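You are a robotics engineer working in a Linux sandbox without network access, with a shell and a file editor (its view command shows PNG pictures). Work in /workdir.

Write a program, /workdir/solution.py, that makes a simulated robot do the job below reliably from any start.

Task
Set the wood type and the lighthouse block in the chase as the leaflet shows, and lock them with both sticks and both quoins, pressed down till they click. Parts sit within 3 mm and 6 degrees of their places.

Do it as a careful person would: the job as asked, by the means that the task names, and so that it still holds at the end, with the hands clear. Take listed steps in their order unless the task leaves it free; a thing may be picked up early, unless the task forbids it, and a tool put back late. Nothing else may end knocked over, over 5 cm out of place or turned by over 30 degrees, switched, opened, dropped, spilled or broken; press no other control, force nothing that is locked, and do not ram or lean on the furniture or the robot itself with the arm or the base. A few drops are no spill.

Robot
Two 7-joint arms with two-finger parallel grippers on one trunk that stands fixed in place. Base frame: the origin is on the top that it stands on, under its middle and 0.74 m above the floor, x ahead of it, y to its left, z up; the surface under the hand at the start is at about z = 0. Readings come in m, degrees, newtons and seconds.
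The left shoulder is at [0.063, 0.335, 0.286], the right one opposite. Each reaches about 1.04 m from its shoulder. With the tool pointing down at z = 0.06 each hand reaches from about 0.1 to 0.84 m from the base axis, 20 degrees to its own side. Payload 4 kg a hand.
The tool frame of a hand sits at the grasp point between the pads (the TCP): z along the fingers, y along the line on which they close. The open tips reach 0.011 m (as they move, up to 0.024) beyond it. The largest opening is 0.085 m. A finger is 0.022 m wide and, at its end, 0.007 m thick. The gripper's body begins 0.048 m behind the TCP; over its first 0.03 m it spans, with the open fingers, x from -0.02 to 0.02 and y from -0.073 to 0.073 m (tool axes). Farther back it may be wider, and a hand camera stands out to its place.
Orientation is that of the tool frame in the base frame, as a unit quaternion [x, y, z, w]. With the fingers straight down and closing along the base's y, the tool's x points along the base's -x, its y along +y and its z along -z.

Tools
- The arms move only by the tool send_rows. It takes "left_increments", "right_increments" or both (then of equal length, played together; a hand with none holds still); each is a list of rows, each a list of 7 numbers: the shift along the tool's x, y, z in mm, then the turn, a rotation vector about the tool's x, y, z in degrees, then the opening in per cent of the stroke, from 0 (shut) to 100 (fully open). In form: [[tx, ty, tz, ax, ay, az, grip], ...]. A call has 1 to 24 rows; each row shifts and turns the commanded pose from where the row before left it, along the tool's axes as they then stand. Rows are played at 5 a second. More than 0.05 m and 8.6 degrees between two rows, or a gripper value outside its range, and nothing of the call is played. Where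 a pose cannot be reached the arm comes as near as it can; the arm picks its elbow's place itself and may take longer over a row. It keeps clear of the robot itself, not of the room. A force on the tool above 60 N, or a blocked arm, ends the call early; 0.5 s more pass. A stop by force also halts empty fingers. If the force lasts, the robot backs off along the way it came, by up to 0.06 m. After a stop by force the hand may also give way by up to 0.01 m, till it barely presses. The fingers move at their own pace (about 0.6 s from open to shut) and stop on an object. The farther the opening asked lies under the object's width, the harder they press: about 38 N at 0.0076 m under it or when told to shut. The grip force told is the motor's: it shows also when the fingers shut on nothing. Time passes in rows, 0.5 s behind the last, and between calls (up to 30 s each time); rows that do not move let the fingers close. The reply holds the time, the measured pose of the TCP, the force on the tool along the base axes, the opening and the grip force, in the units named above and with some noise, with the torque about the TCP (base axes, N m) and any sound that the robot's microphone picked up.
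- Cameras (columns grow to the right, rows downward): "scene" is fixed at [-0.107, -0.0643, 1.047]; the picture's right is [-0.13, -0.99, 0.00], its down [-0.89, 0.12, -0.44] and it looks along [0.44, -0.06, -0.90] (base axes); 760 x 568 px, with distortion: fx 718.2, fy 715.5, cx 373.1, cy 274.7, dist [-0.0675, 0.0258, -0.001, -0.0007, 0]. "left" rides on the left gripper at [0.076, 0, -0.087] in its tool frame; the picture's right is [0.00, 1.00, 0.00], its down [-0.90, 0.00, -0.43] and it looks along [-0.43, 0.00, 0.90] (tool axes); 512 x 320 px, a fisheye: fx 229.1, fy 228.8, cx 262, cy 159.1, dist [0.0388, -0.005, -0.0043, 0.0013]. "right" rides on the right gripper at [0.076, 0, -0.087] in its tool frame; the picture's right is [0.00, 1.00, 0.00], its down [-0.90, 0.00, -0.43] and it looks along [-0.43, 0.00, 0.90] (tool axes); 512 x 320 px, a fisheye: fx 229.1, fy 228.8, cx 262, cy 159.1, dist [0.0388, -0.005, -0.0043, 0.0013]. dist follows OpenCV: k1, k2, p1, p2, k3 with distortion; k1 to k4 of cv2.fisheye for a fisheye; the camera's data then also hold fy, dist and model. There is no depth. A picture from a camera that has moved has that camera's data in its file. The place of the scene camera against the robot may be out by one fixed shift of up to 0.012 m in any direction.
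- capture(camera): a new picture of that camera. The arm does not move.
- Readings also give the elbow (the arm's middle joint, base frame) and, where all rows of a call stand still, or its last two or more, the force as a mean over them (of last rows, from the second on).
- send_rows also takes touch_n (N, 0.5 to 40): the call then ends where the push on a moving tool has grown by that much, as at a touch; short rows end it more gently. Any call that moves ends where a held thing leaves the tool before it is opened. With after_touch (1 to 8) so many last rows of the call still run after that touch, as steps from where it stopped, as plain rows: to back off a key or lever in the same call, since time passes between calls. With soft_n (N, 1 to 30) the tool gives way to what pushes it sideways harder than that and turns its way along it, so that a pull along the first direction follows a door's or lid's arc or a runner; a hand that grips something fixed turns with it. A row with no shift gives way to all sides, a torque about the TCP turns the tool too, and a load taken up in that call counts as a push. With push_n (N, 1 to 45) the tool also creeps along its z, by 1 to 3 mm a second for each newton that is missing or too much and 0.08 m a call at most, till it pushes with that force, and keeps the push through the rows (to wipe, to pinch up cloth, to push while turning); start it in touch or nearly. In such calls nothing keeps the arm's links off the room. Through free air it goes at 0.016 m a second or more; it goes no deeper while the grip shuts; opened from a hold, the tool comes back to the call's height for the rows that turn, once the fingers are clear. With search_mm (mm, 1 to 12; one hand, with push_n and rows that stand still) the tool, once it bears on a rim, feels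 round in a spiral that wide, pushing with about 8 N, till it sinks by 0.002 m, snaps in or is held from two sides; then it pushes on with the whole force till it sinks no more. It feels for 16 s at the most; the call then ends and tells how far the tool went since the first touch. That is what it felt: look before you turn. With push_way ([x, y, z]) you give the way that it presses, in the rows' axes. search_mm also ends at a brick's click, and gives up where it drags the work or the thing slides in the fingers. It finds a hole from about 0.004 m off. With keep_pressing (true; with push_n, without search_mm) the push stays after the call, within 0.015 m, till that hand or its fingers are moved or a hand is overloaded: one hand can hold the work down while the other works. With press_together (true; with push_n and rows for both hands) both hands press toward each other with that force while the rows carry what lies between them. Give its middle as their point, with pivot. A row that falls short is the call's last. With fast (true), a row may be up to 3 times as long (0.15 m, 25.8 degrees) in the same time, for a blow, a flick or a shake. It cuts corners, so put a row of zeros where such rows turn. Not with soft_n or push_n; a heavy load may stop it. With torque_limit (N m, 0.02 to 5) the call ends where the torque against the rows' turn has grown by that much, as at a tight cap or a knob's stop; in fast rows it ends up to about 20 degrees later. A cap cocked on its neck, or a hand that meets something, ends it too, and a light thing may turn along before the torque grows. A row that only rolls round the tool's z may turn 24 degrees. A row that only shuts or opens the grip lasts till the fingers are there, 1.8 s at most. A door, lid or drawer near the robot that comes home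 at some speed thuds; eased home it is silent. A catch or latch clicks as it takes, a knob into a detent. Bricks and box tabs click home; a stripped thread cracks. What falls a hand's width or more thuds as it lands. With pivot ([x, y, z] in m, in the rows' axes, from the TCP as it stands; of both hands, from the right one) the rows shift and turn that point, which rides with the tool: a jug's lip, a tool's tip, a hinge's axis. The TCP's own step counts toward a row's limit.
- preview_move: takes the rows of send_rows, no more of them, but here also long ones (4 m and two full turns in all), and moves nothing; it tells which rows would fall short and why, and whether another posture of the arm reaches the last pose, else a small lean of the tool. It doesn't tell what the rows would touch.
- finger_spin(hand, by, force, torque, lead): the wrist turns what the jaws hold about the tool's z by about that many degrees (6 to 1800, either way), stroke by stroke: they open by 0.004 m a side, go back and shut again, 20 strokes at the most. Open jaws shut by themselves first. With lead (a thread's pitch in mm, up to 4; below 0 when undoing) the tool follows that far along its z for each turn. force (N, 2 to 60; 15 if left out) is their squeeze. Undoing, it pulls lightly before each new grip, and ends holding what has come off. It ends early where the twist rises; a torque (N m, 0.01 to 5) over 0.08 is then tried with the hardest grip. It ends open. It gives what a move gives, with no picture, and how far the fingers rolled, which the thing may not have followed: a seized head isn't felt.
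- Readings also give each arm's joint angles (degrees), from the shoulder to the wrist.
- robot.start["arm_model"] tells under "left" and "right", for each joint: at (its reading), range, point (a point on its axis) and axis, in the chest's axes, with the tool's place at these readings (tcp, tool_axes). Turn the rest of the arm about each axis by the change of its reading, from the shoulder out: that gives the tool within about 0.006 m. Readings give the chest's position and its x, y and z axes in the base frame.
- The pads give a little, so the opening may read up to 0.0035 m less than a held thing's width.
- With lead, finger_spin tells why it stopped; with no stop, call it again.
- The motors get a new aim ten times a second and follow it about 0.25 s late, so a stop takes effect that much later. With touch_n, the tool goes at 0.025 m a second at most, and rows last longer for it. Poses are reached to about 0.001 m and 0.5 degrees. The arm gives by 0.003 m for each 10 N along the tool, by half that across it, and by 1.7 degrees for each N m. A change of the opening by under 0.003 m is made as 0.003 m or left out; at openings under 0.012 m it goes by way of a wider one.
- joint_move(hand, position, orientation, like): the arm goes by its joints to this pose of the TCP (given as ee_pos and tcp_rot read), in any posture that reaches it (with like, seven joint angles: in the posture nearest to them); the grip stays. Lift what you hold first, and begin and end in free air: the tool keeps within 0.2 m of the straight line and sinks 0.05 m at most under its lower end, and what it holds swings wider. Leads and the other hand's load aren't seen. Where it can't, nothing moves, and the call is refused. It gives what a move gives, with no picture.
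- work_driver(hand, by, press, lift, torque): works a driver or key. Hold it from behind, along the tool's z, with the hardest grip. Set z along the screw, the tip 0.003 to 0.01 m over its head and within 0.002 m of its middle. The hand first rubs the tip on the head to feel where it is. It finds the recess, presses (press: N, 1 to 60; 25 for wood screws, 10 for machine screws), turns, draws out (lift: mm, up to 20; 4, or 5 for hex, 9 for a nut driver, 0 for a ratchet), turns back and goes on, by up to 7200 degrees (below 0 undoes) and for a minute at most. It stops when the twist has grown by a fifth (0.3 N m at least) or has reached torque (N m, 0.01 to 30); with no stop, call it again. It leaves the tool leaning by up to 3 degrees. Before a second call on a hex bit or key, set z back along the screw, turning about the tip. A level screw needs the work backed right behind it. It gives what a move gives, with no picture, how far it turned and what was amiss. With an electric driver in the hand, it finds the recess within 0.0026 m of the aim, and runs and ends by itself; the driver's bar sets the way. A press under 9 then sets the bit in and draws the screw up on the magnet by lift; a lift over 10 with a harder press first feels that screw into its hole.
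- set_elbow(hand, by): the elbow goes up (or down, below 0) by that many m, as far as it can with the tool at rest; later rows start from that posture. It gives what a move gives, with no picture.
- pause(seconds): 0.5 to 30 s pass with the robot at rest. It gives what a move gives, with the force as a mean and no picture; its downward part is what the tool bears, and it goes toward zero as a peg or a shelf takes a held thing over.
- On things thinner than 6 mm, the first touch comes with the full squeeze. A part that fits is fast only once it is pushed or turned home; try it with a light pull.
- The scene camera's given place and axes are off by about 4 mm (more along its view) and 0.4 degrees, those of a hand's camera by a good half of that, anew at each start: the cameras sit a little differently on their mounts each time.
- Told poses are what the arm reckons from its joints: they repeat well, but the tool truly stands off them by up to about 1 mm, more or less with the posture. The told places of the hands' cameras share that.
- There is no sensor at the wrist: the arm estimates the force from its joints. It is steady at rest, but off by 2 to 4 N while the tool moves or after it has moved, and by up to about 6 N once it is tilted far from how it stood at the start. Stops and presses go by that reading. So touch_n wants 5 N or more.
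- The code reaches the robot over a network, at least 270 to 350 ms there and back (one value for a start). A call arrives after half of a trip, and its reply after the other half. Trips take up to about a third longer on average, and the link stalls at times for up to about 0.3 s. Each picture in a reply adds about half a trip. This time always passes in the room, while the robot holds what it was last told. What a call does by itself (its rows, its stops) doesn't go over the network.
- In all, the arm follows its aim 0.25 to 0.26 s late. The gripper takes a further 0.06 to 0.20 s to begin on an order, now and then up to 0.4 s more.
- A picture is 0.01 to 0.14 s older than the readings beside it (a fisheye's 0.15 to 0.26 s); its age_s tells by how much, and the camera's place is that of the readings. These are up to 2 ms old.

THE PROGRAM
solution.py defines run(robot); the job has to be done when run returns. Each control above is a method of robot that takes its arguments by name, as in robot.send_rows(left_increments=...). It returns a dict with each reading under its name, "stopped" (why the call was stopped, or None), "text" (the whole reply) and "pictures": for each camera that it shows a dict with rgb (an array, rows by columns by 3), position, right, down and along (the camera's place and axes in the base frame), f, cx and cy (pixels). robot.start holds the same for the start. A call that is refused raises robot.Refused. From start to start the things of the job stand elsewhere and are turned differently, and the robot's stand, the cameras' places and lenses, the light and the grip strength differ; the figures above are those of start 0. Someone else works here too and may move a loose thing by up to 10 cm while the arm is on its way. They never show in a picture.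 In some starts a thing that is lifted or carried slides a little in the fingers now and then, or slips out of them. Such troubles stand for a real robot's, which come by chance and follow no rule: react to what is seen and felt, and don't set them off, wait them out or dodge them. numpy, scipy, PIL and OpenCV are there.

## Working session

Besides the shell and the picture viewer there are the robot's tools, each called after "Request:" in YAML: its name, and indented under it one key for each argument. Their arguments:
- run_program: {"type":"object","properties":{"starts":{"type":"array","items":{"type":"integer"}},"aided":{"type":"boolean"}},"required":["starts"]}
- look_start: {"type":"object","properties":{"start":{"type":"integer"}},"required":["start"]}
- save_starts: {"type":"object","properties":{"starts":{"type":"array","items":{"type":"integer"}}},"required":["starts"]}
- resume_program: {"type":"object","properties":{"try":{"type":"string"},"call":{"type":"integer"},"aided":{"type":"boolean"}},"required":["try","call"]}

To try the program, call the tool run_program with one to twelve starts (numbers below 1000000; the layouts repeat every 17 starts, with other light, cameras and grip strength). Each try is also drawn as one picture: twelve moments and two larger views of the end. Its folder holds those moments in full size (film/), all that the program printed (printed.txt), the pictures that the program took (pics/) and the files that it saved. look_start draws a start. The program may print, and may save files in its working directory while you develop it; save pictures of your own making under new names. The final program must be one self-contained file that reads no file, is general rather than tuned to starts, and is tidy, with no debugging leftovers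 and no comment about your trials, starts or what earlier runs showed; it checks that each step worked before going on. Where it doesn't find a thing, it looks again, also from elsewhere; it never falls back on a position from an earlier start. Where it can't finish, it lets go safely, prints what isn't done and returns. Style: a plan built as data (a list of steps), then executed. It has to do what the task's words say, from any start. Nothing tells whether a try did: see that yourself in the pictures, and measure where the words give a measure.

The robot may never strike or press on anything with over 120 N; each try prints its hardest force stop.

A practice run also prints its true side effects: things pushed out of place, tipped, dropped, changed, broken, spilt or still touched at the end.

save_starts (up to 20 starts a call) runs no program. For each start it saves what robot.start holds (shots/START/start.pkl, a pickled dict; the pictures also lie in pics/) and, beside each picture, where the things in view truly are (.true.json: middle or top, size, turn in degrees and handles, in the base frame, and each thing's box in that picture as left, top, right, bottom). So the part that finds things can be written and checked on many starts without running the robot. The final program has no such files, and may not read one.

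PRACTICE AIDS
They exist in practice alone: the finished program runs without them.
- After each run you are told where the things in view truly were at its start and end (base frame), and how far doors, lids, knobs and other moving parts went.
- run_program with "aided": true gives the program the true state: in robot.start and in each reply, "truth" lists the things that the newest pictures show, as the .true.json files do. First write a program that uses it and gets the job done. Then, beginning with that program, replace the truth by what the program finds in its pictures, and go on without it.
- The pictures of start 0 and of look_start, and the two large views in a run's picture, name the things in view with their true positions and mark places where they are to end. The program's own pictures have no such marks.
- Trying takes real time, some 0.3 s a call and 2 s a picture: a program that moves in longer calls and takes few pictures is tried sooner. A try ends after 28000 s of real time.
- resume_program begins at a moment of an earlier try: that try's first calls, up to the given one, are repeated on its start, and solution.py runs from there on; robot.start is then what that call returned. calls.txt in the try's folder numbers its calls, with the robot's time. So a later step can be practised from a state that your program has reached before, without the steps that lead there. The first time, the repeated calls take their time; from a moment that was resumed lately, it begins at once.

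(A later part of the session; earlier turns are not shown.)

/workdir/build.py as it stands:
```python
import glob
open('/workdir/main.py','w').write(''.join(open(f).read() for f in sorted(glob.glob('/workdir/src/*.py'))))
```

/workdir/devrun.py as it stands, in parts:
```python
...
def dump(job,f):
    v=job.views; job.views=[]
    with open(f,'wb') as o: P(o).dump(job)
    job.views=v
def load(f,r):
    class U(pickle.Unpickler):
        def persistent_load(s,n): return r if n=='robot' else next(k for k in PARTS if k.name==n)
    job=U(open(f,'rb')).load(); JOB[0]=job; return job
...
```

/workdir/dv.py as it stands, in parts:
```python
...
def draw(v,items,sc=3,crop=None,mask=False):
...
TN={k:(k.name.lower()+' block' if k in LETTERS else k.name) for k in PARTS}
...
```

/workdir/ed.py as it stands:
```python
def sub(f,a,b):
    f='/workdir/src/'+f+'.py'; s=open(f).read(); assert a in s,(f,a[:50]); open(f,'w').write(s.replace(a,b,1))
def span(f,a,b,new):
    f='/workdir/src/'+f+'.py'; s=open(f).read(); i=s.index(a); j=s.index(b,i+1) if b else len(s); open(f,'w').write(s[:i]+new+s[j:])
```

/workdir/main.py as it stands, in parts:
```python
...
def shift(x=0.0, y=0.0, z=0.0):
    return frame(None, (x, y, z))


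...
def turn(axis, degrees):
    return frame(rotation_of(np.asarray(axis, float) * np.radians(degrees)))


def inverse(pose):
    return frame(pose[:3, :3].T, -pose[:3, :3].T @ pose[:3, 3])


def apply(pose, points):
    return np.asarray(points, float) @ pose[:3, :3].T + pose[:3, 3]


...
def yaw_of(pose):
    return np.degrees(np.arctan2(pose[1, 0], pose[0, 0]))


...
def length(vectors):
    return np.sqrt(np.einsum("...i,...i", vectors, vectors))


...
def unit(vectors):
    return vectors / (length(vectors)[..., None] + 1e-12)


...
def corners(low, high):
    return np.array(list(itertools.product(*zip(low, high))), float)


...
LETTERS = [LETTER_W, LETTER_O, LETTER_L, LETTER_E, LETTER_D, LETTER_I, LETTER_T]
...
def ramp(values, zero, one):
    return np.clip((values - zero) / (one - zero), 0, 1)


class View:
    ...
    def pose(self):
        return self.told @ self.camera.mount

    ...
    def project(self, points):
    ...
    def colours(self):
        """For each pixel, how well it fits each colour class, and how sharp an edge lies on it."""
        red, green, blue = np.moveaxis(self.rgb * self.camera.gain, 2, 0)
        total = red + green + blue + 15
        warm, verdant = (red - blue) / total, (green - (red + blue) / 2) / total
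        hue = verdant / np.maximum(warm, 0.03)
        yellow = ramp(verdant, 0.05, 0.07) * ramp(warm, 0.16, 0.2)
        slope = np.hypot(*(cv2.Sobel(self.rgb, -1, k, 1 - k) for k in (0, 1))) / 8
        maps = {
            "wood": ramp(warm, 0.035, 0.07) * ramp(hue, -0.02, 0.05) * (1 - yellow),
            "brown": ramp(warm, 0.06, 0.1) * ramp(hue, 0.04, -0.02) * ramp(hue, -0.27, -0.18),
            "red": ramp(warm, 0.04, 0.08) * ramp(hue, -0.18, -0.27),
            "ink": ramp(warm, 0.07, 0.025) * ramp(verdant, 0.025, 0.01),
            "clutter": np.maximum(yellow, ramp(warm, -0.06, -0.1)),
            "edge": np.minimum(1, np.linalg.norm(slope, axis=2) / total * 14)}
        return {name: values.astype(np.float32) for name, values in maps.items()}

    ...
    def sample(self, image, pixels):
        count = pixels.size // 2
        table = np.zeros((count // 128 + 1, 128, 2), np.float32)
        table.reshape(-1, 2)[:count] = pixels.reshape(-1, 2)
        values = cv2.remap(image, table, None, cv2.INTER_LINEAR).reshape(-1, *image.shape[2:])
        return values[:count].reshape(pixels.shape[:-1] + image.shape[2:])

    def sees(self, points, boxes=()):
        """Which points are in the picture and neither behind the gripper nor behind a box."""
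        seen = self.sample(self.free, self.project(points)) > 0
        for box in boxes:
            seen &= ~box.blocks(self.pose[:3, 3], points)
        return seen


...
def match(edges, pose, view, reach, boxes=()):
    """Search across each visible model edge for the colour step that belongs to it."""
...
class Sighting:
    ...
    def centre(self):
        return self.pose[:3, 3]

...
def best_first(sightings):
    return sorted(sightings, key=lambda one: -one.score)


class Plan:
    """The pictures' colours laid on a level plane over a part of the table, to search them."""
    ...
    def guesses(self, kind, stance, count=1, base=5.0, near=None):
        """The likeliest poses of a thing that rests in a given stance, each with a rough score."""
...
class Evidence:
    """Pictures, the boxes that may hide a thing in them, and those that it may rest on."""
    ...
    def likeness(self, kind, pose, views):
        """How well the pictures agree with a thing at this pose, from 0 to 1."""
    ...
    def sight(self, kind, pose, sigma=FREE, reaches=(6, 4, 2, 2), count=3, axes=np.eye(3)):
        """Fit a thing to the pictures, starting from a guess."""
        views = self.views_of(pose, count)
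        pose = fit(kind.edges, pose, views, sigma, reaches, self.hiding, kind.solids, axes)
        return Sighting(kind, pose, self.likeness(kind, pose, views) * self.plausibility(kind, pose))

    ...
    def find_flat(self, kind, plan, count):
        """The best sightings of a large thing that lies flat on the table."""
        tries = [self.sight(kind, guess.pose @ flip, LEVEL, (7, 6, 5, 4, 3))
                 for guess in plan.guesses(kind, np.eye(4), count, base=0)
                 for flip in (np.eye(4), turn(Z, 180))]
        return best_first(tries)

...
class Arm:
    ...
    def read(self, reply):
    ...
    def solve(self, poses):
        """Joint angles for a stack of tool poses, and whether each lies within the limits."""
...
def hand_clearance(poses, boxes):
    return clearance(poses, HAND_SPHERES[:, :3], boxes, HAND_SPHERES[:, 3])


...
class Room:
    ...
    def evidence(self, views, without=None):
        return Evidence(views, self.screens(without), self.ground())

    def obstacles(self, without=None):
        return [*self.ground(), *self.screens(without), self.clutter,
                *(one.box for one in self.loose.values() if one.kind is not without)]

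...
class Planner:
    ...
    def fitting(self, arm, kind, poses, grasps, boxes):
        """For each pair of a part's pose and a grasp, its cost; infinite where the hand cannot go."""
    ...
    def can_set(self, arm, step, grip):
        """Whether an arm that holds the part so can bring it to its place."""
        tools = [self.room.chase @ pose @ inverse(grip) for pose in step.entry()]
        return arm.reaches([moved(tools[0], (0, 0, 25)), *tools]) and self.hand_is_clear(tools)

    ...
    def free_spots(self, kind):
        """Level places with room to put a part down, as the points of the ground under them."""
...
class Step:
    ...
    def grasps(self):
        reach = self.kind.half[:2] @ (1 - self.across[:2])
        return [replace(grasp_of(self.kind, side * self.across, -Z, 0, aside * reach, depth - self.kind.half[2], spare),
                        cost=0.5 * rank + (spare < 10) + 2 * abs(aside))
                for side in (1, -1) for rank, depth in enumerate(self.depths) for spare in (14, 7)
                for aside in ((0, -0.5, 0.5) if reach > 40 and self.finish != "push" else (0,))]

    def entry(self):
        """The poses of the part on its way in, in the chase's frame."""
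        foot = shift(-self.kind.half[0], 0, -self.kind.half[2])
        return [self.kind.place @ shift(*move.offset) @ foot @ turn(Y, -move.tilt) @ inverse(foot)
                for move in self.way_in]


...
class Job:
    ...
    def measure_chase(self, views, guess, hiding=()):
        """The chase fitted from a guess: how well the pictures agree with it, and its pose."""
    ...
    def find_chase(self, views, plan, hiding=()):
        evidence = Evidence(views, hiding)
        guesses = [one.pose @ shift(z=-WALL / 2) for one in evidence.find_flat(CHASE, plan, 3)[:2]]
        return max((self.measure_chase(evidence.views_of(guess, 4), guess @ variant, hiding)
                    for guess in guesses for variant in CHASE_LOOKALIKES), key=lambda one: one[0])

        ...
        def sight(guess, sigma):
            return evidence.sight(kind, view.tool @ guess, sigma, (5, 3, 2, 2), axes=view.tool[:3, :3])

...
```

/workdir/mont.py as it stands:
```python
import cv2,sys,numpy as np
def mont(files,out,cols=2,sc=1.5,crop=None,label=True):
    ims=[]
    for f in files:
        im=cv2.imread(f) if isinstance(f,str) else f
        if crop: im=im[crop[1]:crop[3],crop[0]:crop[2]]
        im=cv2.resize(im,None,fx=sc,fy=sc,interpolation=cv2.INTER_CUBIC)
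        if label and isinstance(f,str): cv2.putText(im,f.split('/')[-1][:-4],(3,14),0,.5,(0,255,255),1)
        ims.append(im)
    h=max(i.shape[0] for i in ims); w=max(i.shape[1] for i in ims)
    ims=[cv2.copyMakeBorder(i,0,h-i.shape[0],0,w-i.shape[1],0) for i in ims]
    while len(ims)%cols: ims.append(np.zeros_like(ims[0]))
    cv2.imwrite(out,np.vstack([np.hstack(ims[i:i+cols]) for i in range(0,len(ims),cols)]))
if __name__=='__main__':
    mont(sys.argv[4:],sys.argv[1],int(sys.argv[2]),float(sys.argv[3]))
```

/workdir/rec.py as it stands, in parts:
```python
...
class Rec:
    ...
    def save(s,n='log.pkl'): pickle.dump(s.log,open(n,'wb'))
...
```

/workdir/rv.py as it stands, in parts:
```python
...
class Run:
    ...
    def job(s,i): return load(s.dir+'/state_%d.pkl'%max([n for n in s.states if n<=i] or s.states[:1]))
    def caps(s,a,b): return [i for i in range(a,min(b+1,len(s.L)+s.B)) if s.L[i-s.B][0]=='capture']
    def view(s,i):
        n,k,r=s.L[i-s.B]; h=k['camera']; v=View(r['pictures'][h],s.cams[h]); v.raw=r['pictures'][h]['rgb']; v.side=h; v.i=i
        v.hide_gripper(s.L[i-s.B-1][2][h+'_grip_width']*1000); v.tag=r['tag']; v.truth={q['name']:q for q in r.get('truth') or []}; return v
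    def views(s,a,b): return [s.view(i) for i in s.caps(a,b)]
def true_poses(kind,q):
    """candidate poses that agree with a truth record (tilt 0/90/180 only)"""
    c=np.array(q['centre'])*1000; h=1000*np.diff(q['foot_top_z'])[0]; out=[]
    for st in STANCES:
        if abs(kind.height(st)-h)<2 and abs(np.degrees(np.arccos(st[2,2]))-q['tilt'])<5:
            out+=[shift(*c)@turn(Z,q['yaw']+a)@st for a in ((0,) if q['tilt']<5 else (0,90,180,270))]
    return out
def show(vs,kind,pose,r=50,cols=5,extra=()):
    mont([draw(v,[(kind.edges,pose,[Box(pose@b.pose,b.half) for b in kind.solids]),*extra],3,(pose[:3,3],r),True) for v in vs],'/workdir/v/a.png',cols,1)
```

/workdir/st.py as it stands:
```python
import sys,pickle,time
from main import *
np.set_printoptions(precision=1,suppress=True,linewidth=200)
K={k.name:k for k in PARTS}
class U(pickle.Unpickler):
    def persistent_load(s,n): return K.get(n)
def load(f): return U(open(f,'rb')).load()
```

View /workdir/v/a.png

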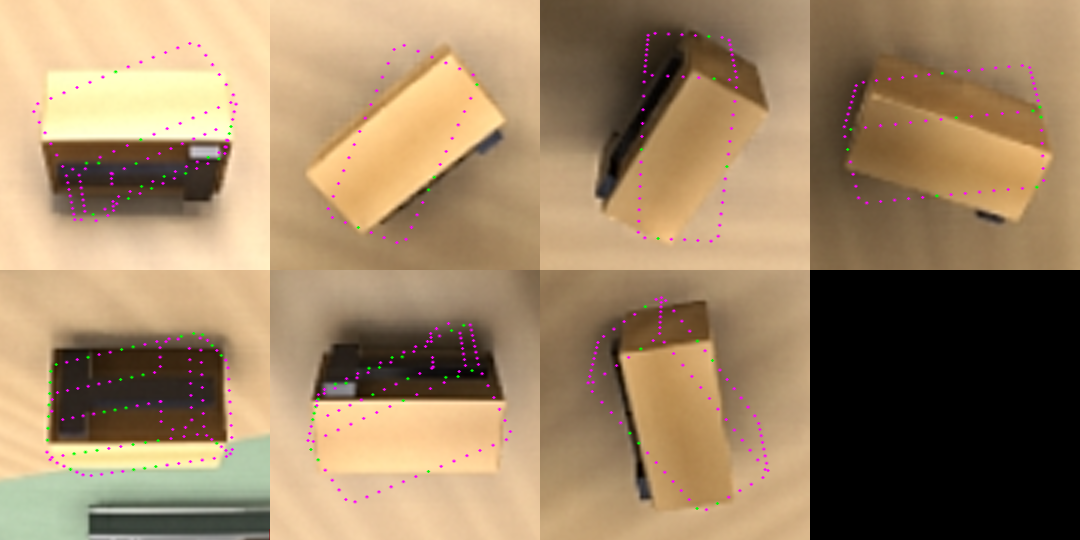

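```bash
cd /workdir && sed -i 's/(0,90,180,270))\]/range(0,360,15))]/' rv.py && python - <<'E'
from rv import *
np.set_printoptions(precision=2)
R=Run('014_start4'); job=R.job(250); vs=R.views(247,268); k=LETTER_T
ev=job.room.evidence(vs)
al=best_first([ev.sight(k,p,LEVEL,count=7) for p in true_poses(k,vs[0].truth[TN[k]])]); best=al[0]; print([round(a.score,2) for a in al[:8]],best.pose)
for v in vs: print(v.i,'%.2f'%ev.likeness(k,best.pose,[v]),ev.detail)
show(vs,k,best.pose,45,4)
for v in vs:
    pts=apply(best.pose,k.skin); n=k.normals@best.pose[:3,:3].T; px=v.project(pts); col=v.sample(v.rgb,px)*v.camera.gain
    print(v.i,[(nm,np.median(col[m],axis=0).round()) for nm,m in (('top',(n[:,2]>.9)&~k.inked),('face wood',(k.normals[:,2]>.9)&~k.inked),('face ink',(k.normals[:,2]>.9)&k.inked))])
E
```

```text
[np.float64(0.15), np.float64(0.15), np.float64(0.15), np.float64(0.08), np.float64(0.08), np.float64(0.08), np.float64(0.03), np.float64(0.02)] [[ -0.    -0.86   0.5  328.19]
 [ -0.     0.5    0.86 200.01]
 [ -1.     0.    -0.    22.  ]
 [  0.     0.     0.     1.  ]]
252 0.20 [0.79 0.47 1.   0.73]
254 0.31 [1.   0.63 1.   0.63]
257 0.12 [0.99 0.19 1.   0.69]
259 0.20 [1.   0.32 1.   0.72]
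262 0.06 [0.85 0.11 1.   0.78]
265 0.19 [0.97 0.3  1.   0.71]
267 0.11 [1.   0.2  1.   0.66]
252 [('top', array([246., 254., 192.])), ('face wood', array([83., 65., 47.])), ('face ink', array([50., 42., 35.]))]
254 [('top', array([241., 198., 130.])), ('face wood', array([208., 177., 124.])), ('face ink', array([189., 161., 119.]))]
257 [('top', array([182., 148.,  97.])), ('face wood', array([36., 30., 20.])), ('face ink', array([47., 40., 30.]))]
259 [('top', array([172., 137.,  82.])), ('face wood', array([133., 104.,  65.])), ('face ink', array([171., 137.,  81.]))]
262 [('top', array([244., 236., 168.])), ('face wood', array([72., 55., 28.])), ('face ink', array([43., 37., 31.]))]
265 [('top', array([246., 209., 153.])), ('face wood', array([48., 38., 25.])), ('face ink', array([31., 25., 21.]))]
267 [('top', array([183., 148.,  93.])), ('face wood', array([111.,  95.,  69.])), ('face ink', array([64., 51., 33.]))]
```

View /workdir/v/a.png

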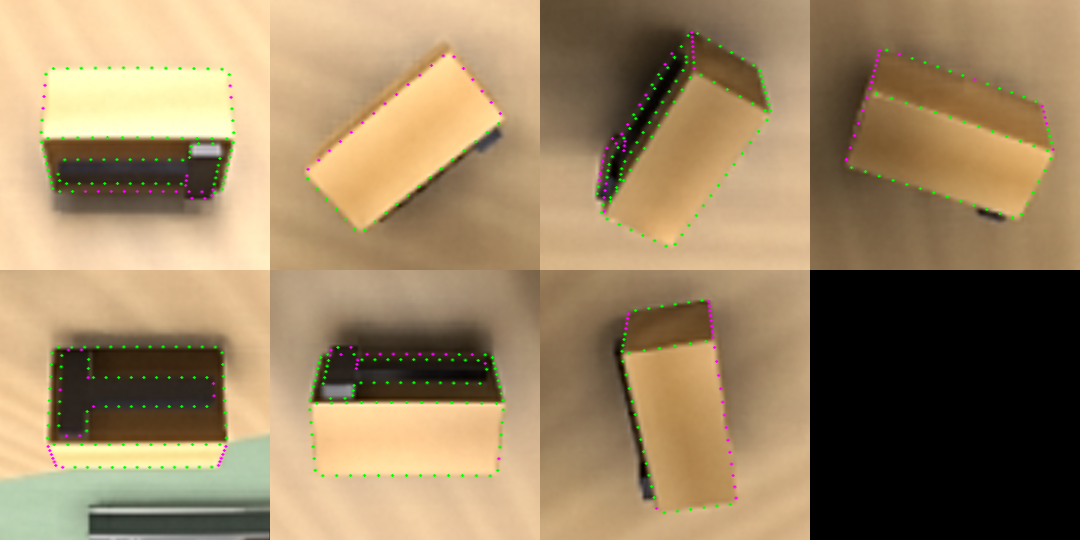

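```bash
cd /workdir && cat > cs.py <<'E'
"""collect true-pose sightings from aided runs -> v/cs_RUN.pkl : (capture, kind name, pose)"""
from rv import *
import os
for name in sys.argv[1:]:
    if os.path.exists('v/cs_%s.pkl'%name): continue
    R=Run(name); out=[]; memo={}
    for line in open(R.dir+'/trace.txt'):
        m=re.match(r'(\d+)-(\d+) (inspect|pick)',line)
        if not m: continue
        a,b=int(m[1]),int(m[2]); vs=R.views(a+1,b)
        if not vs: continue
        job=R.job(a); job.room.chase=vs[0].tag['chase']
        for k in PARTS:
            if k in job.room.seated: continue
            near=[v for v in vs if TN[k] in v.truth and length(np.array(v.truth[TN[k]]['centre'])*1000-v.pose[:3,3])<230 and v.sees(np.array(v.truth[TN[k]]['centre'])*1000+corners((-20,-20,0),(20,20,0))).all()]
            if not near: continue
            q=near[0].truth[TN[k]]; key=(k.name,tuple(q['centre']),q['yaw'],q['tilt']); ev=job.room.evidence(near)
            if key not in memo:
                ps=true_poses(k,q)
                if not ps: continue
                def merit(s): ev.likeness(k,s.pose,near); return ev.detail[3]*(.3+ev.detail[0])*(.3+ev.detail[1])
                memo[key]=max((ev.sight(k,p,LEVEL) for p in ps),key=merit).pose
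            pose=ev.sight(k,memo[key],LEVEL).pose
            out+=[(v.i,k.name,pose,q['tilt']) for v in near]
    pickle.dump(out,open('v/cs_%s.pkl'%name,'wb')); print(name,len(out))
E
(python cs.py 013_start1 014_start2 014_start3 014_start4 014_start9 & python cs.py 014_start5 014_start6 014_start7 014_start8 013_start2; wait)
cat > cs2.py <<'E'
from rv import *
rows=[]
for f in sorted(glob.glob('v/cs_*.pkl')):
    R=Run(f[5:-4]); V={}
    for i,n,pose,tilt in pickle.load(open(f,'rb')):
        v=V.get(i) or R.view(i); V={i:v}; k=K[n]
        pts=apply(pose,k.skin); nr=k.normals@pose[:3,:3].T; cos=(nr*unit(v.pose[:3,3]-pts)).sum(1)
        ok=(cos>.35)&v.sees(pts,[Box(pose@b.pose,b.half) for b in k.solids]); col=v.sample(v.rgb,v.project(pts))*v.camera.gain
        cls=np.where(k.inked,1,{'wood':0,'brown':2,'red':3}[k.colour])+4*(k is LIGHTHOUSE)
        rows.append(np.c_[cls,col,nr[:,2]][ok])
D=np.concatenate(rows); np.save('v/cols.npy',D); print(D.shape)
E
python cs2.py; python - <<'E'
import numpy as np,cv2
D=np.load('/workdir/v/cols.npy'); r,g,b=D[:,1:4].T; tot=r+g+b+15; warm=(r-b)/tot; verd=(g-(r+b)/2)/tot; ims=[]
for y,lo,hi in((warm,-.2,.5),(verd/np.maximum(warm,.03),-.6,.8)):
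  row=[]
  for c,n in enumerate(('wood','ink','brown','red','lh wood','lh ink')):
    m=D[:,0]==c; H=np.histogram2d(y[m],tot[m],(140,100),((lo,hi),(0,800)))[0][::-1]; H=np.log1p(H); im=cv2.applyColorMap((255*H/H.max()).astype(np.uint8),cv2.COLORMAP_INFERNO); im=cv2.resize(im,None,fx=2.5,fy=2.5,interpolation=0)
    for t in np.arange(-.5,.8,.1): yy=int((hi-t)/(hi-lo)*350); cv2.line(im,(0,yy),(250,yy),(90,90,90),1); cv2.putText(im,'%.1f'%t,(222,yy),0,.35,(255,255,255))
    for t in (200,400,600): cv2.line(im,(int(t/3.2),0),(int(t/3.2),350),(90,90,90),1)
    cv2.putText(im,n,(3,14),0,.5,(0,255,0)); row.append(im)
  ims.append(np.hstack(row))
cv2.imwrite('/workdir/v/a.png',np.vstack(ims))
E
```

```text
014_start5 72
014_start6 60
014_start7 64
014_start8 52
013_start2 38
013_start1 60
014_start2 61
014_start3 57
014_start4 129
014_start9 38
(128216, 5)
```

View /workdir/v/a.png

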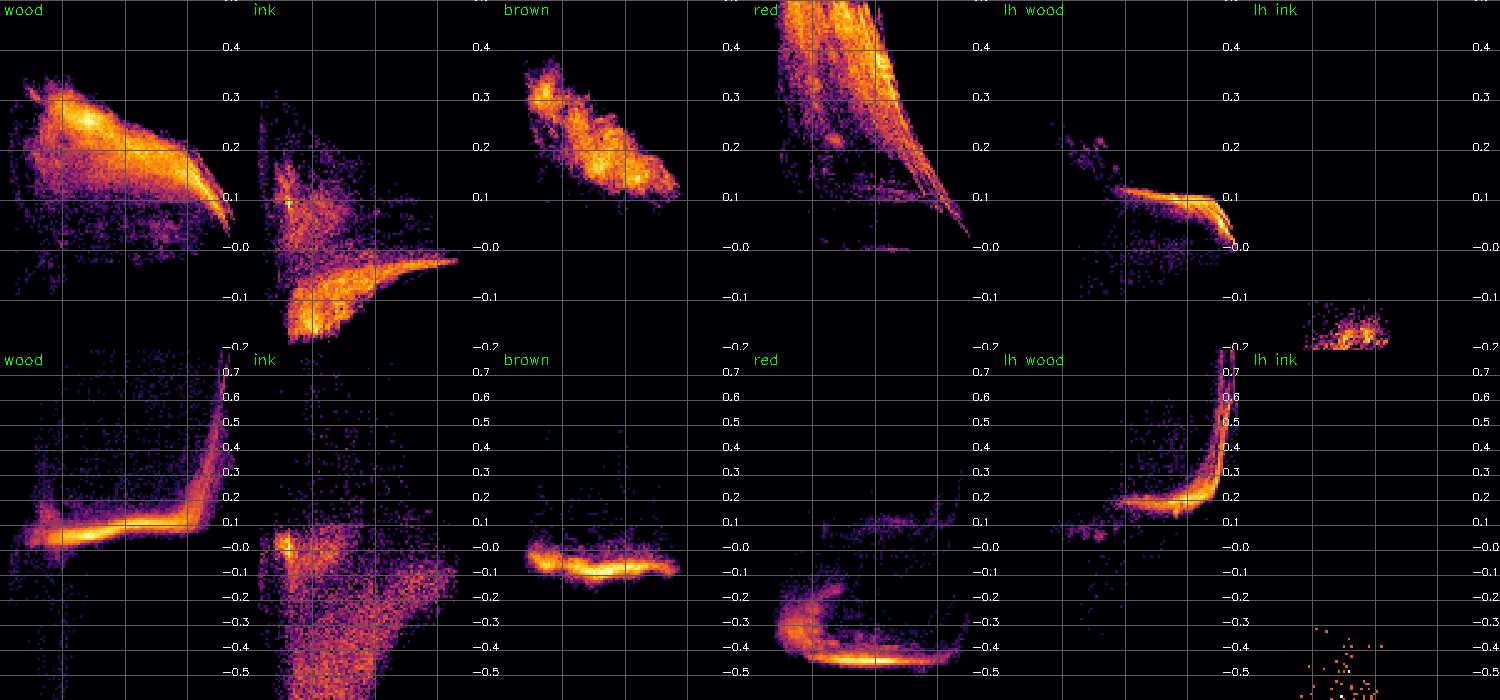

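```bash
cd /workdir && cat par.sh t2.py; cat > cs3.py <<'E'
from rv import *
np.set_printoptions(precision=2)
S={}
for f in sorted(glob.glob('v/cs_*.pkl')):
    R=Run(f[5:-4]); V={}
    for i,n,pose,tilt in pickle.load(open(f,'rb')):
        v=V.get(i) or R.view(i); V={i:v}; k=K[n]; ev=Evidence([v]); s=ev.likeness(k,pose,[v])
        g=('letter' if k in LETTERS else n.split()[-1])+('' if tilt<5 else ' side')
        S.setdefault(g,[]).append(np.r_[s,ev.detail])
for g,a in sorted(S.items()): a=np.array(a); print('%-12s n=%3d'%(g,len(a)),'score p5/p25/p50',np.percentile(a[:,0],(5,25,50)),'terms p10',np.percentile(a[:,1:],10,axis=0))
E
python cs3.py; python - <<'E'
from ed import *
span('c_view','''        yellow = ramp(verdant''','''            "clutter"''','''        shade, glare = ramp(total, 420, 200), ramp(total, 620, 740)
        tint = warm + 0.045 * glare
        yellow = ramp(verdant, 0.05, 0.07) * ramp(warm, 0.16, 0.2)
        slope = np.hypot(*(cv2.Sobel(self.rgb, -1, k, 1 - k) for k in (0, 1))) / 8
        maps = {
            "wood": ramp(tint, 0.035, 0.07) * ramp(hue, -0.03, 0.03) * (1 - yellow),
            "brown": ramp(warm, 0.06, 0.1) * ramp(hue, 0.04, -0.01) * ramp(hue, -0.22, -0.15),
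            "red": ramp(tint, 0.04, 0.08) * ramp(hue, -0.14, -0.22),
            "ink": ramp(warm - 0.09 * shade, 0.07, 0.025) * ramp(verdant, 0.025, 0.01),
''')
E
python build.py; python cs3.py
```

```text
export OMP_NUM_THREADS=1 OPENBLAS_NUM_THREADS=1
(timeout 500 python $1 005_start0 005_start5 005_start7 006_start18 006_start20 > v/o1.txt 2>&1 &  timeout 500 python $1 006_start21 006_start26 006_start29 006_start32 006_start33 > v/o2.txt 2>&1; wait); cat v/o1.txt v/o2.txt
from dv import *; import mont,time,sys
def tilt(k,T): return min(np.degrees(np.arccos(np.clip((T@f)[2,2],-1,1))) for f in k.symmetries)
def nm(k): return k.name[7:] if k in LETTERS else ''.join(w[0] for w in k.name.split())
def report(F,t):
    for k in PARTS:
        q=t[TN[k]]
        if k not in F: print(nm(k),'MISSING(%d)'%q['tilt'],end='; '); continue
        s=F[k]; e=np.linalg.norm(s.pose[:3,3]-np.array(q['centre'])*1000); tt=q['tilt'] if k.figure else min(q['tilt'],180-q['tilt'])
        print(nm(k),'%.2f'%s.score+(' d%.0f'%e if e>3.5 else '')+(' t%.0f/%d'%(tilt(k,s.pose),tt) if abs(tilt(k,s.pose)-tt)>6 else ''),end='; ')
    print()
def world(run):
    V,t,cams,Tc=calrun(run); S=[v for v in V if v.tag=='survey']
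    for v in S: t.update(v.truth)
    P=Plan(S,(60,-700),(640,500),12.,5.); E=Evidence(S)
    s=E.find_leaflet(P); d=inverse(tpose(t['forme leaflet']))@s.pose@shift(y=-150)
    print(run[4:],'leaf %.2f'%s.score,d[:2,3].round(),end=' ')
    B=E.find_flat(BOARD,P,2); B=[B[0],next(b for b in B if not b.overlaps(B[0]))]
    return V,S,t,[Box.spanning((-210,-150,-100),(210,150,0),s.pose)],[Box.spanning((-110,-125,-40),(110,125,4.5),b.pose) for b in B]+[Box.spanning((-103,-71,-30),(103,71,6),Tc)]
if __name__=='__main__':
  for run in RUNS if len(sys.argv)<2 else sys.argv[1:]:
    V,S,t,hide,gr=world(run)
    t0=time.time(); F={s.kind:s for s in Evidence(S,hide,gr).find_parts(PARTS,(60,-680),(560,480))}
    print('%.0fs'%(time.time()-t0),end=' '); report(F,t)
block        n= 47 score p5/p25/p50 [0.13 0.46 0.58] terms p10 [0.69 0.93 1.   0.74]
letter       n=273 score p5/p25/p50 [0.42 0.54 0.63] terms p10 [0.88 0.75 1.   0.74]
letter side  n= 90 score p5/p25/p50 [0.05 0.12 0.23] terms p10 [0.85 0.13 1.   0.57]
quoin        n= 29 score p5/p25/p50 [0.   0.01 0.48] terms p10 [0.38 1.   0.62 0.07]
quoin side   n=127 score p5/p25/p50 [0.48 0.65 0.69] terms p10 [0.95 1.   1.   0.69]
stick        n= 49 score p5/p25/p50 [0.47 0.59 0.67] terms p10 [0.91 1.   1.   0.66]
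stick side   n= 16 score p5/p25/p50 [0.26 0.37 0.47] terms p10 [0.84 1.   1.   0.45]
block        n= 47 score p5/p25/p50 [0.47 0.63 0.7 ] terms p10 [0.94 0.93 1.   0.74]
letter       n=273 score p5/p25/p50 [0.49 0.59 0.66] terms p10 [0.91 0.83 1.   0.74]
letter side  n= 90 score p5/p25/p50 [0.12 0.27 0.37] terms p10 [0.94 0.24 1.   0.57]
quoin        n= 29 score p5/p25/p50 [0.   0.01 0.48] terms p10 [0.38 1.   0.6  0.07]
quoin side   n=127 score p5/p25/p50 [0.5  0.67 0.71] terms p10 [0.97 1.   1.   0.69]
stick        n= 49 score p5/p25/p50 [0.47 0.61 0.67] terms p10 [0.93 1.   1.   0.66]
stick side   n= 16 score p5/p25/p50 [0.28 0.4  0.48] terms p10 [0.88 1.   1.   0.45]
```

```bash
cd /workdir && (bash par.sh t2.py > v/t2.txt &) ; python - <<'E'
from rv import *
R=Run('014_start5'); job=R.job(400); P=job.planner; room=job.room; step=PLAN[7]; k=step.kind
print(room.chase[:3,3],yaw_of(room.chase),room.easel[0].pose[:3,3]); print({a.name:(b.centre,round(b.score,2)) for a,b in room.loose.items()})
vs=R.views(421,423); pose=room.evidence(vs).sight(k,true_poses(k,vs[0].truth[TN[k]])[0],LEVEL).pose; print(pose)
for arm in job.arms:
    for g in step.grasps():
        tools=[room.chase@p@g.tool for p in step.entry()]
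        print(arm.side,g.opening,'can_set',P.can_set(arm,step,inverse(g.tool)),'fit',P.fitting(arm,k,[pose],[g],room.obstacles(k)),arm.solve(pose@g.tool)[0],arm.solve(tools[0])[0],hand_clearance(pose@g.tool,room.easel),hand_clearance(tools[0],room.easel))
sp,er=P.free_spots(k); print(len(sp),sp[:,:2].tolist())
print([b.pose[:2,3] for b in room.boards])
E
```

```text
[ 296.69 -144.08   -0.1 ] 12.76914525787126 [ 595.95 -164.94   87.29]
{'short quoin': (array([ 223.4, -505.2,   16. ]), np.float64(0.68)), 'long quoin': (array([ 241.8 , -360.76,   16.  ]), np.float64(0.6)), 'long stick': (array([ 416.95, -471.12,   17.23]), np.float64(0.57)), 'short stick': (array([ 141.87, -427.55,    7.  ]), np.float64(0.4)), 'lighthouse block': (array([207.87, 208.41,  20.5 ]), np.float64(0.16))}
[[   0.     -1.     -0.    349.68]
 [   1.      0.     -0.   -387.8 ]
 [   0.     -0.      1.     21.  ]
 [   0.      0.      0.      1.  ]]
left 70.0 can_set True fit [inf] [[ 68.02  84.92   0.     0.     0.    95.08 112.06]] [[  58.4    44.76    0.     86.32    0.01   48.92 -161.17]] [90.18] [80.01]
left 63.0 can_set True fit [inf] [[ 68.02  84.92   0.     0.     0.    95.08 112.06]] [[  58.4    44.76    0.     86.32    0.01   48.92 -161.17]] [90.18] [80.01]
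left 70.0 can_set True fit [inf] [[ 68.02  84.92   0.     0.     0.    95.08 -67.94]] [[58.4  44.76  0.   86.32  0.01 48.92 18.83]] [48.95] [80.01]
left 63.0 can_set True fit [inf] [[ 68.02  84.92   0.     0.     0.    95.08 -67.94]] [[58.4  44.76  0.   86.32  0.01 48.92 18.83]] [48.95] [80.01]
right 70.0 can_set True fit [inf] [[ -11.26   28.71    0.    134.05   -0.     17.24 -168.82]] [[ 36.37  28.4    0.   123.75   0.02  27.85  66.38]] [90.18] [80.01]
right 63.0 can_set True fit [inf] [[ -11.26   28.71    0.    134.05   -0.     17.24 -168.82]] [[ 36.37  28.4    0.   123.75   0.02  27.85  66.38]] [90.18] [80.01]
right 70.0 can_set True fit [inf] [[-11.26  28.71   0.   134.05  -0.    17.24  11.18]] [[  36.37   28.4     0.    123.75    0.02   27.85 -113.62]] [48.95] [80.01]
right 63.0 can_set True fit [inf] [[-11.26  28.71   0.   134.05  -0.    17.24  11.18]] [[  36.37   28.4     0.    123.75    0.02   27.85 -113.62]] [48.95] [80.01]
38 [[230.0, 100.0], [250.0, 100.0], [270.0, 100.0], [290.0, 100.0], [310.0, 100.0], [330.0, 100.0], [210.0, 120.0], [230.0, 120.0], [250.0, 120.0], [270.0, 120.0], [290.0, 120.0], [310.0, 120.0], [330.0, 120.0], [210.0, 140.0], [230.0, 140.0], [250.0, 140.0], [270.0, 140.0], [290.0, 140.0], [310.0, 140.0], [330.0, 140.0], [210.0, 160.0], [230.0, 160.0], [250.0, 160.0], [270.0, 160.0], [290.0, 160.0], [310.0, 160.0], [330.0, 160.0], [210.0, 180.0], [230.0, 180.0], [250.0, 180.0], [270.0, 180.0], [290.0, 180.0], [310.0, 180.0], [330.0, 180.0], [310.0, 200.0], [330.0, 200.0], [450.0, 320.0], [450.0, 340.0]]
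[array([277.56, 145.19]), array([ 289.4 , -449.16])]
```

```bash
cd /workdir && python - <<'E'
from rv import *
np.set_printoptions(precision=2)
R=Run('014_start7'); print(open(R.dir+'/trace.txt').read()[:420])
job=R.job(0); job.room.seated={}
import copy
for a,b in ((27,39),(61,75),(95,111),(111,125)):
    vs=R.views(a,b); 
    print(a,b,[ (v.i,v.side[0]) for v in vs],'%.2f'%job.measure_chase(vs,job.room.chase)[0],[round(job.measure_chase([v],job.room.chase)[0],2) for v in vs],[v.tag['chase'][:3,3].round(1).tolist() for v in vs[:1]],yaw_of(vs[0].tag['chase']))
vs=R.views(27,39); c=job.room.chase
mont([draw(v,[(CHASE_EDGES,c,[Box(c@b.pose,b.half) for b in CHASE_WALLS])],2) for v in vs[:4]],'v/a.png',2,.8)
E
grep -B3 -A3 "fell short" runs/014_start5/trace.txt | cut -c1-120; python - <<'E'
import pickle
L=pickle.load(open('/workdir/runs/014_start5/log.pkl','rb'))
for i in (250,251):
    r=L[i][2]; print(i,r['stopped'],[l for l in r['text'].split('\n') if not l.startswith(('left_','right_','chest','t:'))], r['left_joint angles'],r['left_ee_pos'],r['right_ee_pos'])
E
grep -B4 -A6 "has shifted\|no free" runs/014_start7/trace.txt | cut -c1-120
```

```text
27-39 calibrate_camera SETBACK
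Setback: the chase is not where it was.
65-78 calibrate_camera SETBACK
Setback: the chase is not where it was.
104-116 calibrate_camera 
116-129 calibrate_camera 
129-129 find_loose L0.43 O0.66 E0.48 W0.63 ls0.60 lb0.63 sq0.54 ss0.45 lq0.57 I0.41 D0.46 T0.25 t=303
129-131 inspect W 0.74 [244. 134.  20.] lean 0 turns 0
131-137 pick left w 40.8/41.0 tz -1.00
   grip 0.49 [-0.  0.  0.] [0.
27 39 [(30, 'r'), (32, 'r'), (35, 'r'), (37, 'r'), (39, 'r')] 0.27 [np.float64(0.0), np.float64(0.27), np.float64(0.0), np.float64(0.0), np.float64(0.0)] [[288.9, 398.1, -0.0]] 51.30891918355977
61 75 [(62, 'r'), (64, 'r'), (68, 'r'), (70, 'r'), (73, 'r')] 0.62 [np.float64(0.63), np.float64(0.6), np.float64(0.0), np.float64(0.0), np.float64(0.0)] [[290.4, 378.7, -0.1]] 52.60833439929828
95 111 [(95, 'r'), (97, 'r'), (99, 'r'), (101, 'r'), (103, 'r'), (107, 'r'), (109, 'r')] 0.76 [np.float64(0.0), np.float64(0.0), np.float64(0.78), np.float64(0.71), np.float64(0.72), np.float64(0.8), np.float64(0.72)] [[290.8, 398.3, 0.1]] 50.51020619051055
111 125 [(112, 'r'), (114, 'r'), (116, 'r'), (120, 'l'), (122, 'l'), (125, 'l')] 0.73 [np.float64(0.74), np.float64(0.7), np.float64(0.66), np.float64(0.8), np.float64(0.76), np.float64(0.74)] [[285.1, -186.4, 0.0]] -98.53312587958386
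218-240 do D True t=622
240-249 inspect I 0.15 [130. 238.  11.] lean 0 turns 2
249-251 pick SETBACK
Setback: the left arm was stopped: the arm fell short.
252-262 inspect None
   chase 0.66 [-0.3  0.2] yaw 0.11
283-283 find_loose lq0.60 ls0.57 sq0.68 T0.42 ss0.40 I0.29 t=863
250 None ['left hand out of reach, approached as far as the arm can: row 15 (row 15: joint 1 at its end (1 is at the shoulder); short by 0.009 m and 4.0 degrees)', "left joints allow a turn about the tool's z of: [180.0, -180.0]"] [175.1, -58.3, 92.7, 136.1, 41.1, 78.6, -1.3] [0.1611, 0.2403, 0.119] [0.2009, -0.5896, 0.3096]
251 None ["left joints allow a turn about the tool's z of: [180.0, -180.0]"] [175.1, -58.2, 92.8, 136.1, 41.1, 78.5, -1.1] [0.1611, 0.2402, 0.119] [0.2009, -0.5896, 0.3096]
   chase 0.68 [ 0.4 -0.3] yaw 0.13
  home? letter I [-0.7 -0.7 -0. ] 0.3 0.56
252-276 do I True t=650
276-281 inspect SETBACK
Setback: the right arm has no free route.
282-292 inspect T 0.54 [114.  39.  13.] lean 0 turns 1
292-301 pick left w 43.9/44.0 tz -0.97
  felt [-0. -0. -1.] 3.0 0.2
301-306 put_down 
306-315 inspect T 0.42 [270.  59.  22.] lean 0 turns 1
315-323 pick right w 43.9/44.0 tz -0.87
--
384-390 pick right w 13.9/14.0 tz -1.00
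   grip 0.49 [-1.9  0.2  4.6] [ 0.   0.8 -0. ]
   chase 0.66 [0.6 0.7] yaw -0.19
390-393 insert SETBACK
Setback: the long stick or the chase has shifted.
  felt [-0. -0. -1.] 3.0 2.5
  felt [-0. -0. -1.] 6.5 3.6
395-401 put_down 
401-405 inspect ls 0.44 [292. 121.  18.] lean 0 turns 0
405-410 pick left w 13.9/14.0 tz -1.00
   grip 0.52 [-0.1  0.   0. ] [0.  0.  0.1]
```

View /workdir/v/a.png

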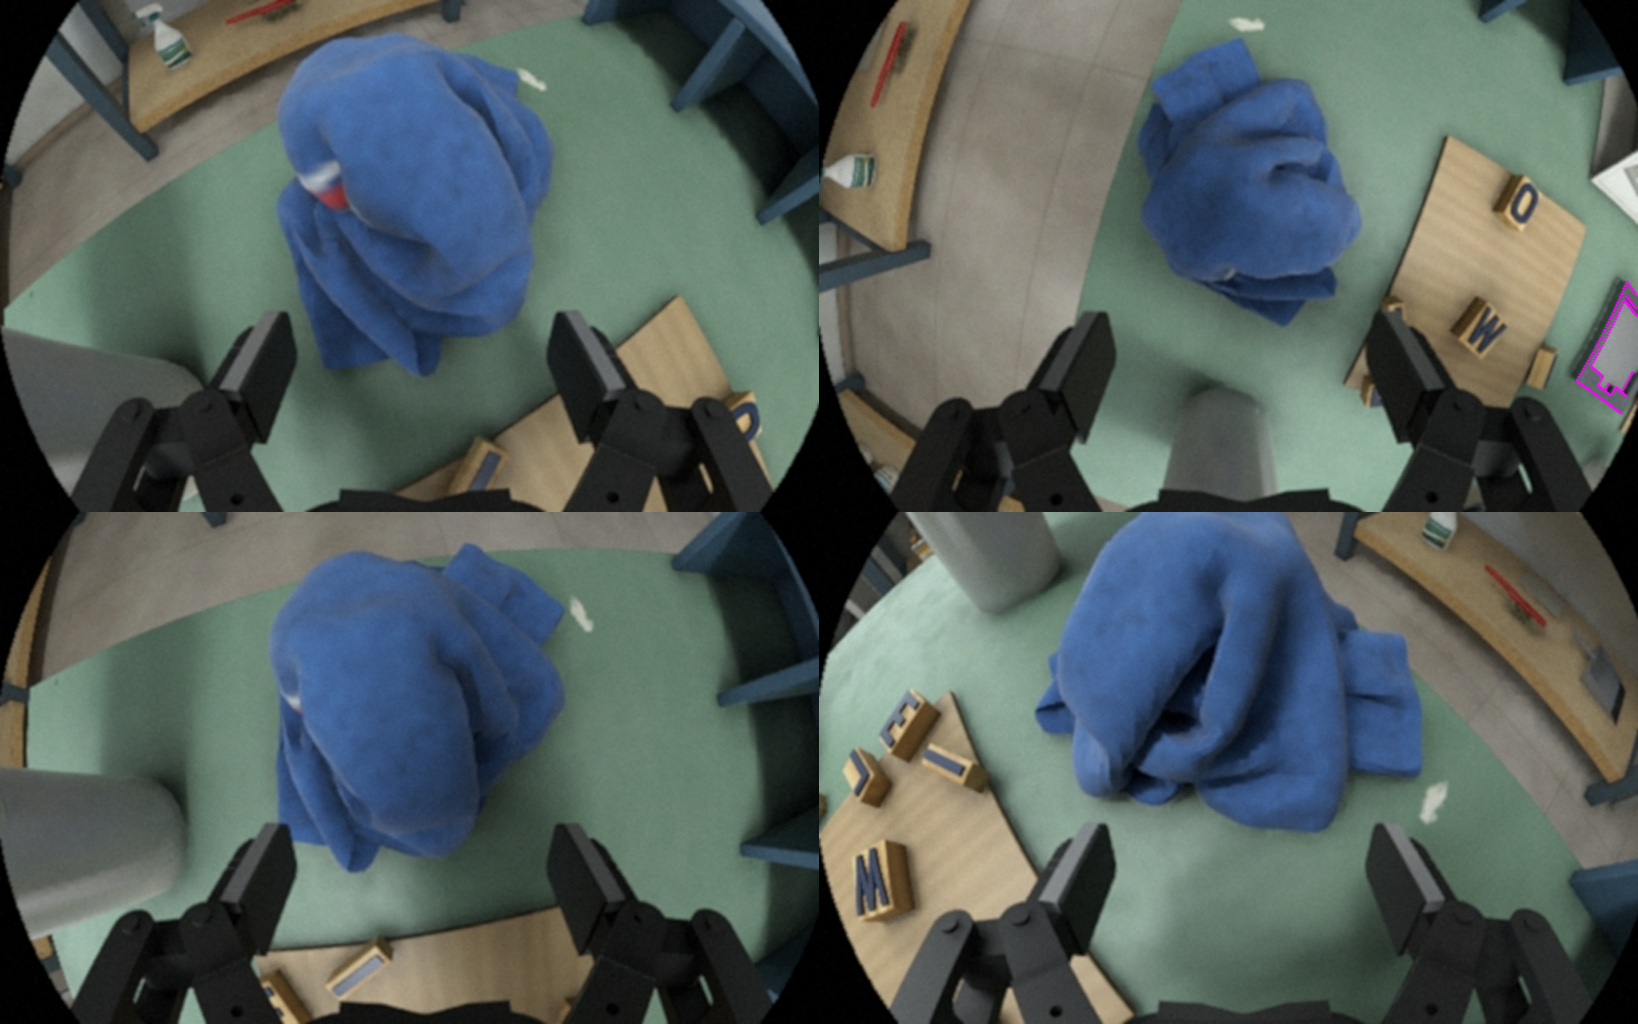

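```bash
cd /workdir && cat v/t2.txt | cut -c1-230; cat > t5.py <<'E'
from rv import *
import time
np.set_printoptions(precision=2)
for name in sys.argv[1:]:
    R=Run(name); job=R.job(0); job.room.seated={}
    for c in R.cams.values(): c.mount=np.eye(4)
    vs=[R.view(i) for i in R.caps(0,60)[:10]]; q=R.L[0][2]['truth']; q=next(x for x in q if x['name']=='iron chase'); T=shift(*np.array(q['centre'])*1000)@turn(Z,q['yaw'])@shift(z=-10)
    plan=Plan(vs,TABLE_LOW,TABLE_HIGH,12.,5.); t=time.time()
    print(name,[(round(float(g.score),2),int(length(g.centre[:2]-T[:2,3]))) for g in plan.guesses(CHASE,np.eye(4),4,base=0)],[(round(float(g.score),2),int(length(g.centre[:2]-T[:2,3]))) for g in Evidence(vs).find_flat(CHASE,plan,4)[:4]],end=' ')
    s,p=job.find_chase(vs,plan); print('-> %.2f'%s,np.round(gap(p,T),1),'%.0fs'%(time.time()-t))
E
python t5.py 014_start7 014_start5 014_start2 013_start2; python - <<'E'
from rv import *
np.set_printoptions(precision=3)
for name in ('014_start7','014_start4','014_start2','014_start9'):
    R=Run(name); job=R.job(0); c=job.room.chase; i=R.states[0]
    v=R.views(i-4,i)[-1]
    for nm,pts in (('wall',[(x,65,20) for x in range(-90,90,10)]+[(-96,y,20) for y in range(-60,60,10)]),('floor',[(x,y,6) for x in range(-50,50,10) for y in (-10,10,30)])):
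        p=apply(c,pts); p=p[v.sees(p)]; col=v.sample(v.rgb,v.project(p))*v.camera.gain; r,g,b=col.T; t=r+g+b+15
        print(name,nm,np.percentile(t,(5,95)).round(),np.percentile((r-b)/t,(5,50,95)),np.percentile((g-(r+b)/2)/t,(5,50,95)))
E
```

```text
014_start7 [(1.36, 12), (1.22, 586), (1.17, 254), (1.14, 237)] [(0.07, 584), (0.07, 584), (0.06, 13), (0.03, 252)] -> 0.15 [584.2  31.7] 4s
014_start5 [(1.51, 2), (1.21, 598), (1.14, 318), (1.09, 304)] [(0.55, 3), (0.27, 2), (0.06, 596), (0.06, 596)] -> 0.53 [3.1 0.1] 4s
014_start2 [(1.32, 2), (0.89, 263), (0.84, 295), (0.81, 267)] [(0.49, 2), (0.35, 1), (0.03, 293), (0.03, 293)] -> 0.51 [2.8 0.4] 4s
013_start2 [(1.32, 2), (0.89, 263), (0.87, 293), (0.83, 262)] [(0.5, 3), (0.34, 1), (0.04, 292), (0.03, 291)] -> 0.52 [2.9 0.4] 4s
014_start7 wall [512. 629.] [-0.02  -0.018 -0.015] [0.    0.002 0.004]
014_start7 floor [755. 767.] [0.013 0.015 0.015] [0.001 0.002 0.004]
014_start4 wall [367. 610.] [-0.022 -0.019 -0.013] [0.001 0.002 0.002]
014_start4 floor [770. 773.] [-0.013 -0.013 -0.012] [0.004 0.005 0.005]
014_start2 wall [453. 677.] [-0.023 -0.021 -0.017] [0.002 0.003 0.004]
014_start2 floor [766. 768.] [-0.022 -0.022 -0.021] [0.007 0.008 0.008]
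014_start9 wall [363. 593.] [-0.023 -0.022 -0.017] [0.    0.001 0.002]
014_start9 floor [775. 776.] [-0.029 -0.028 -0.028] [0.002 0.002 0.003]
```

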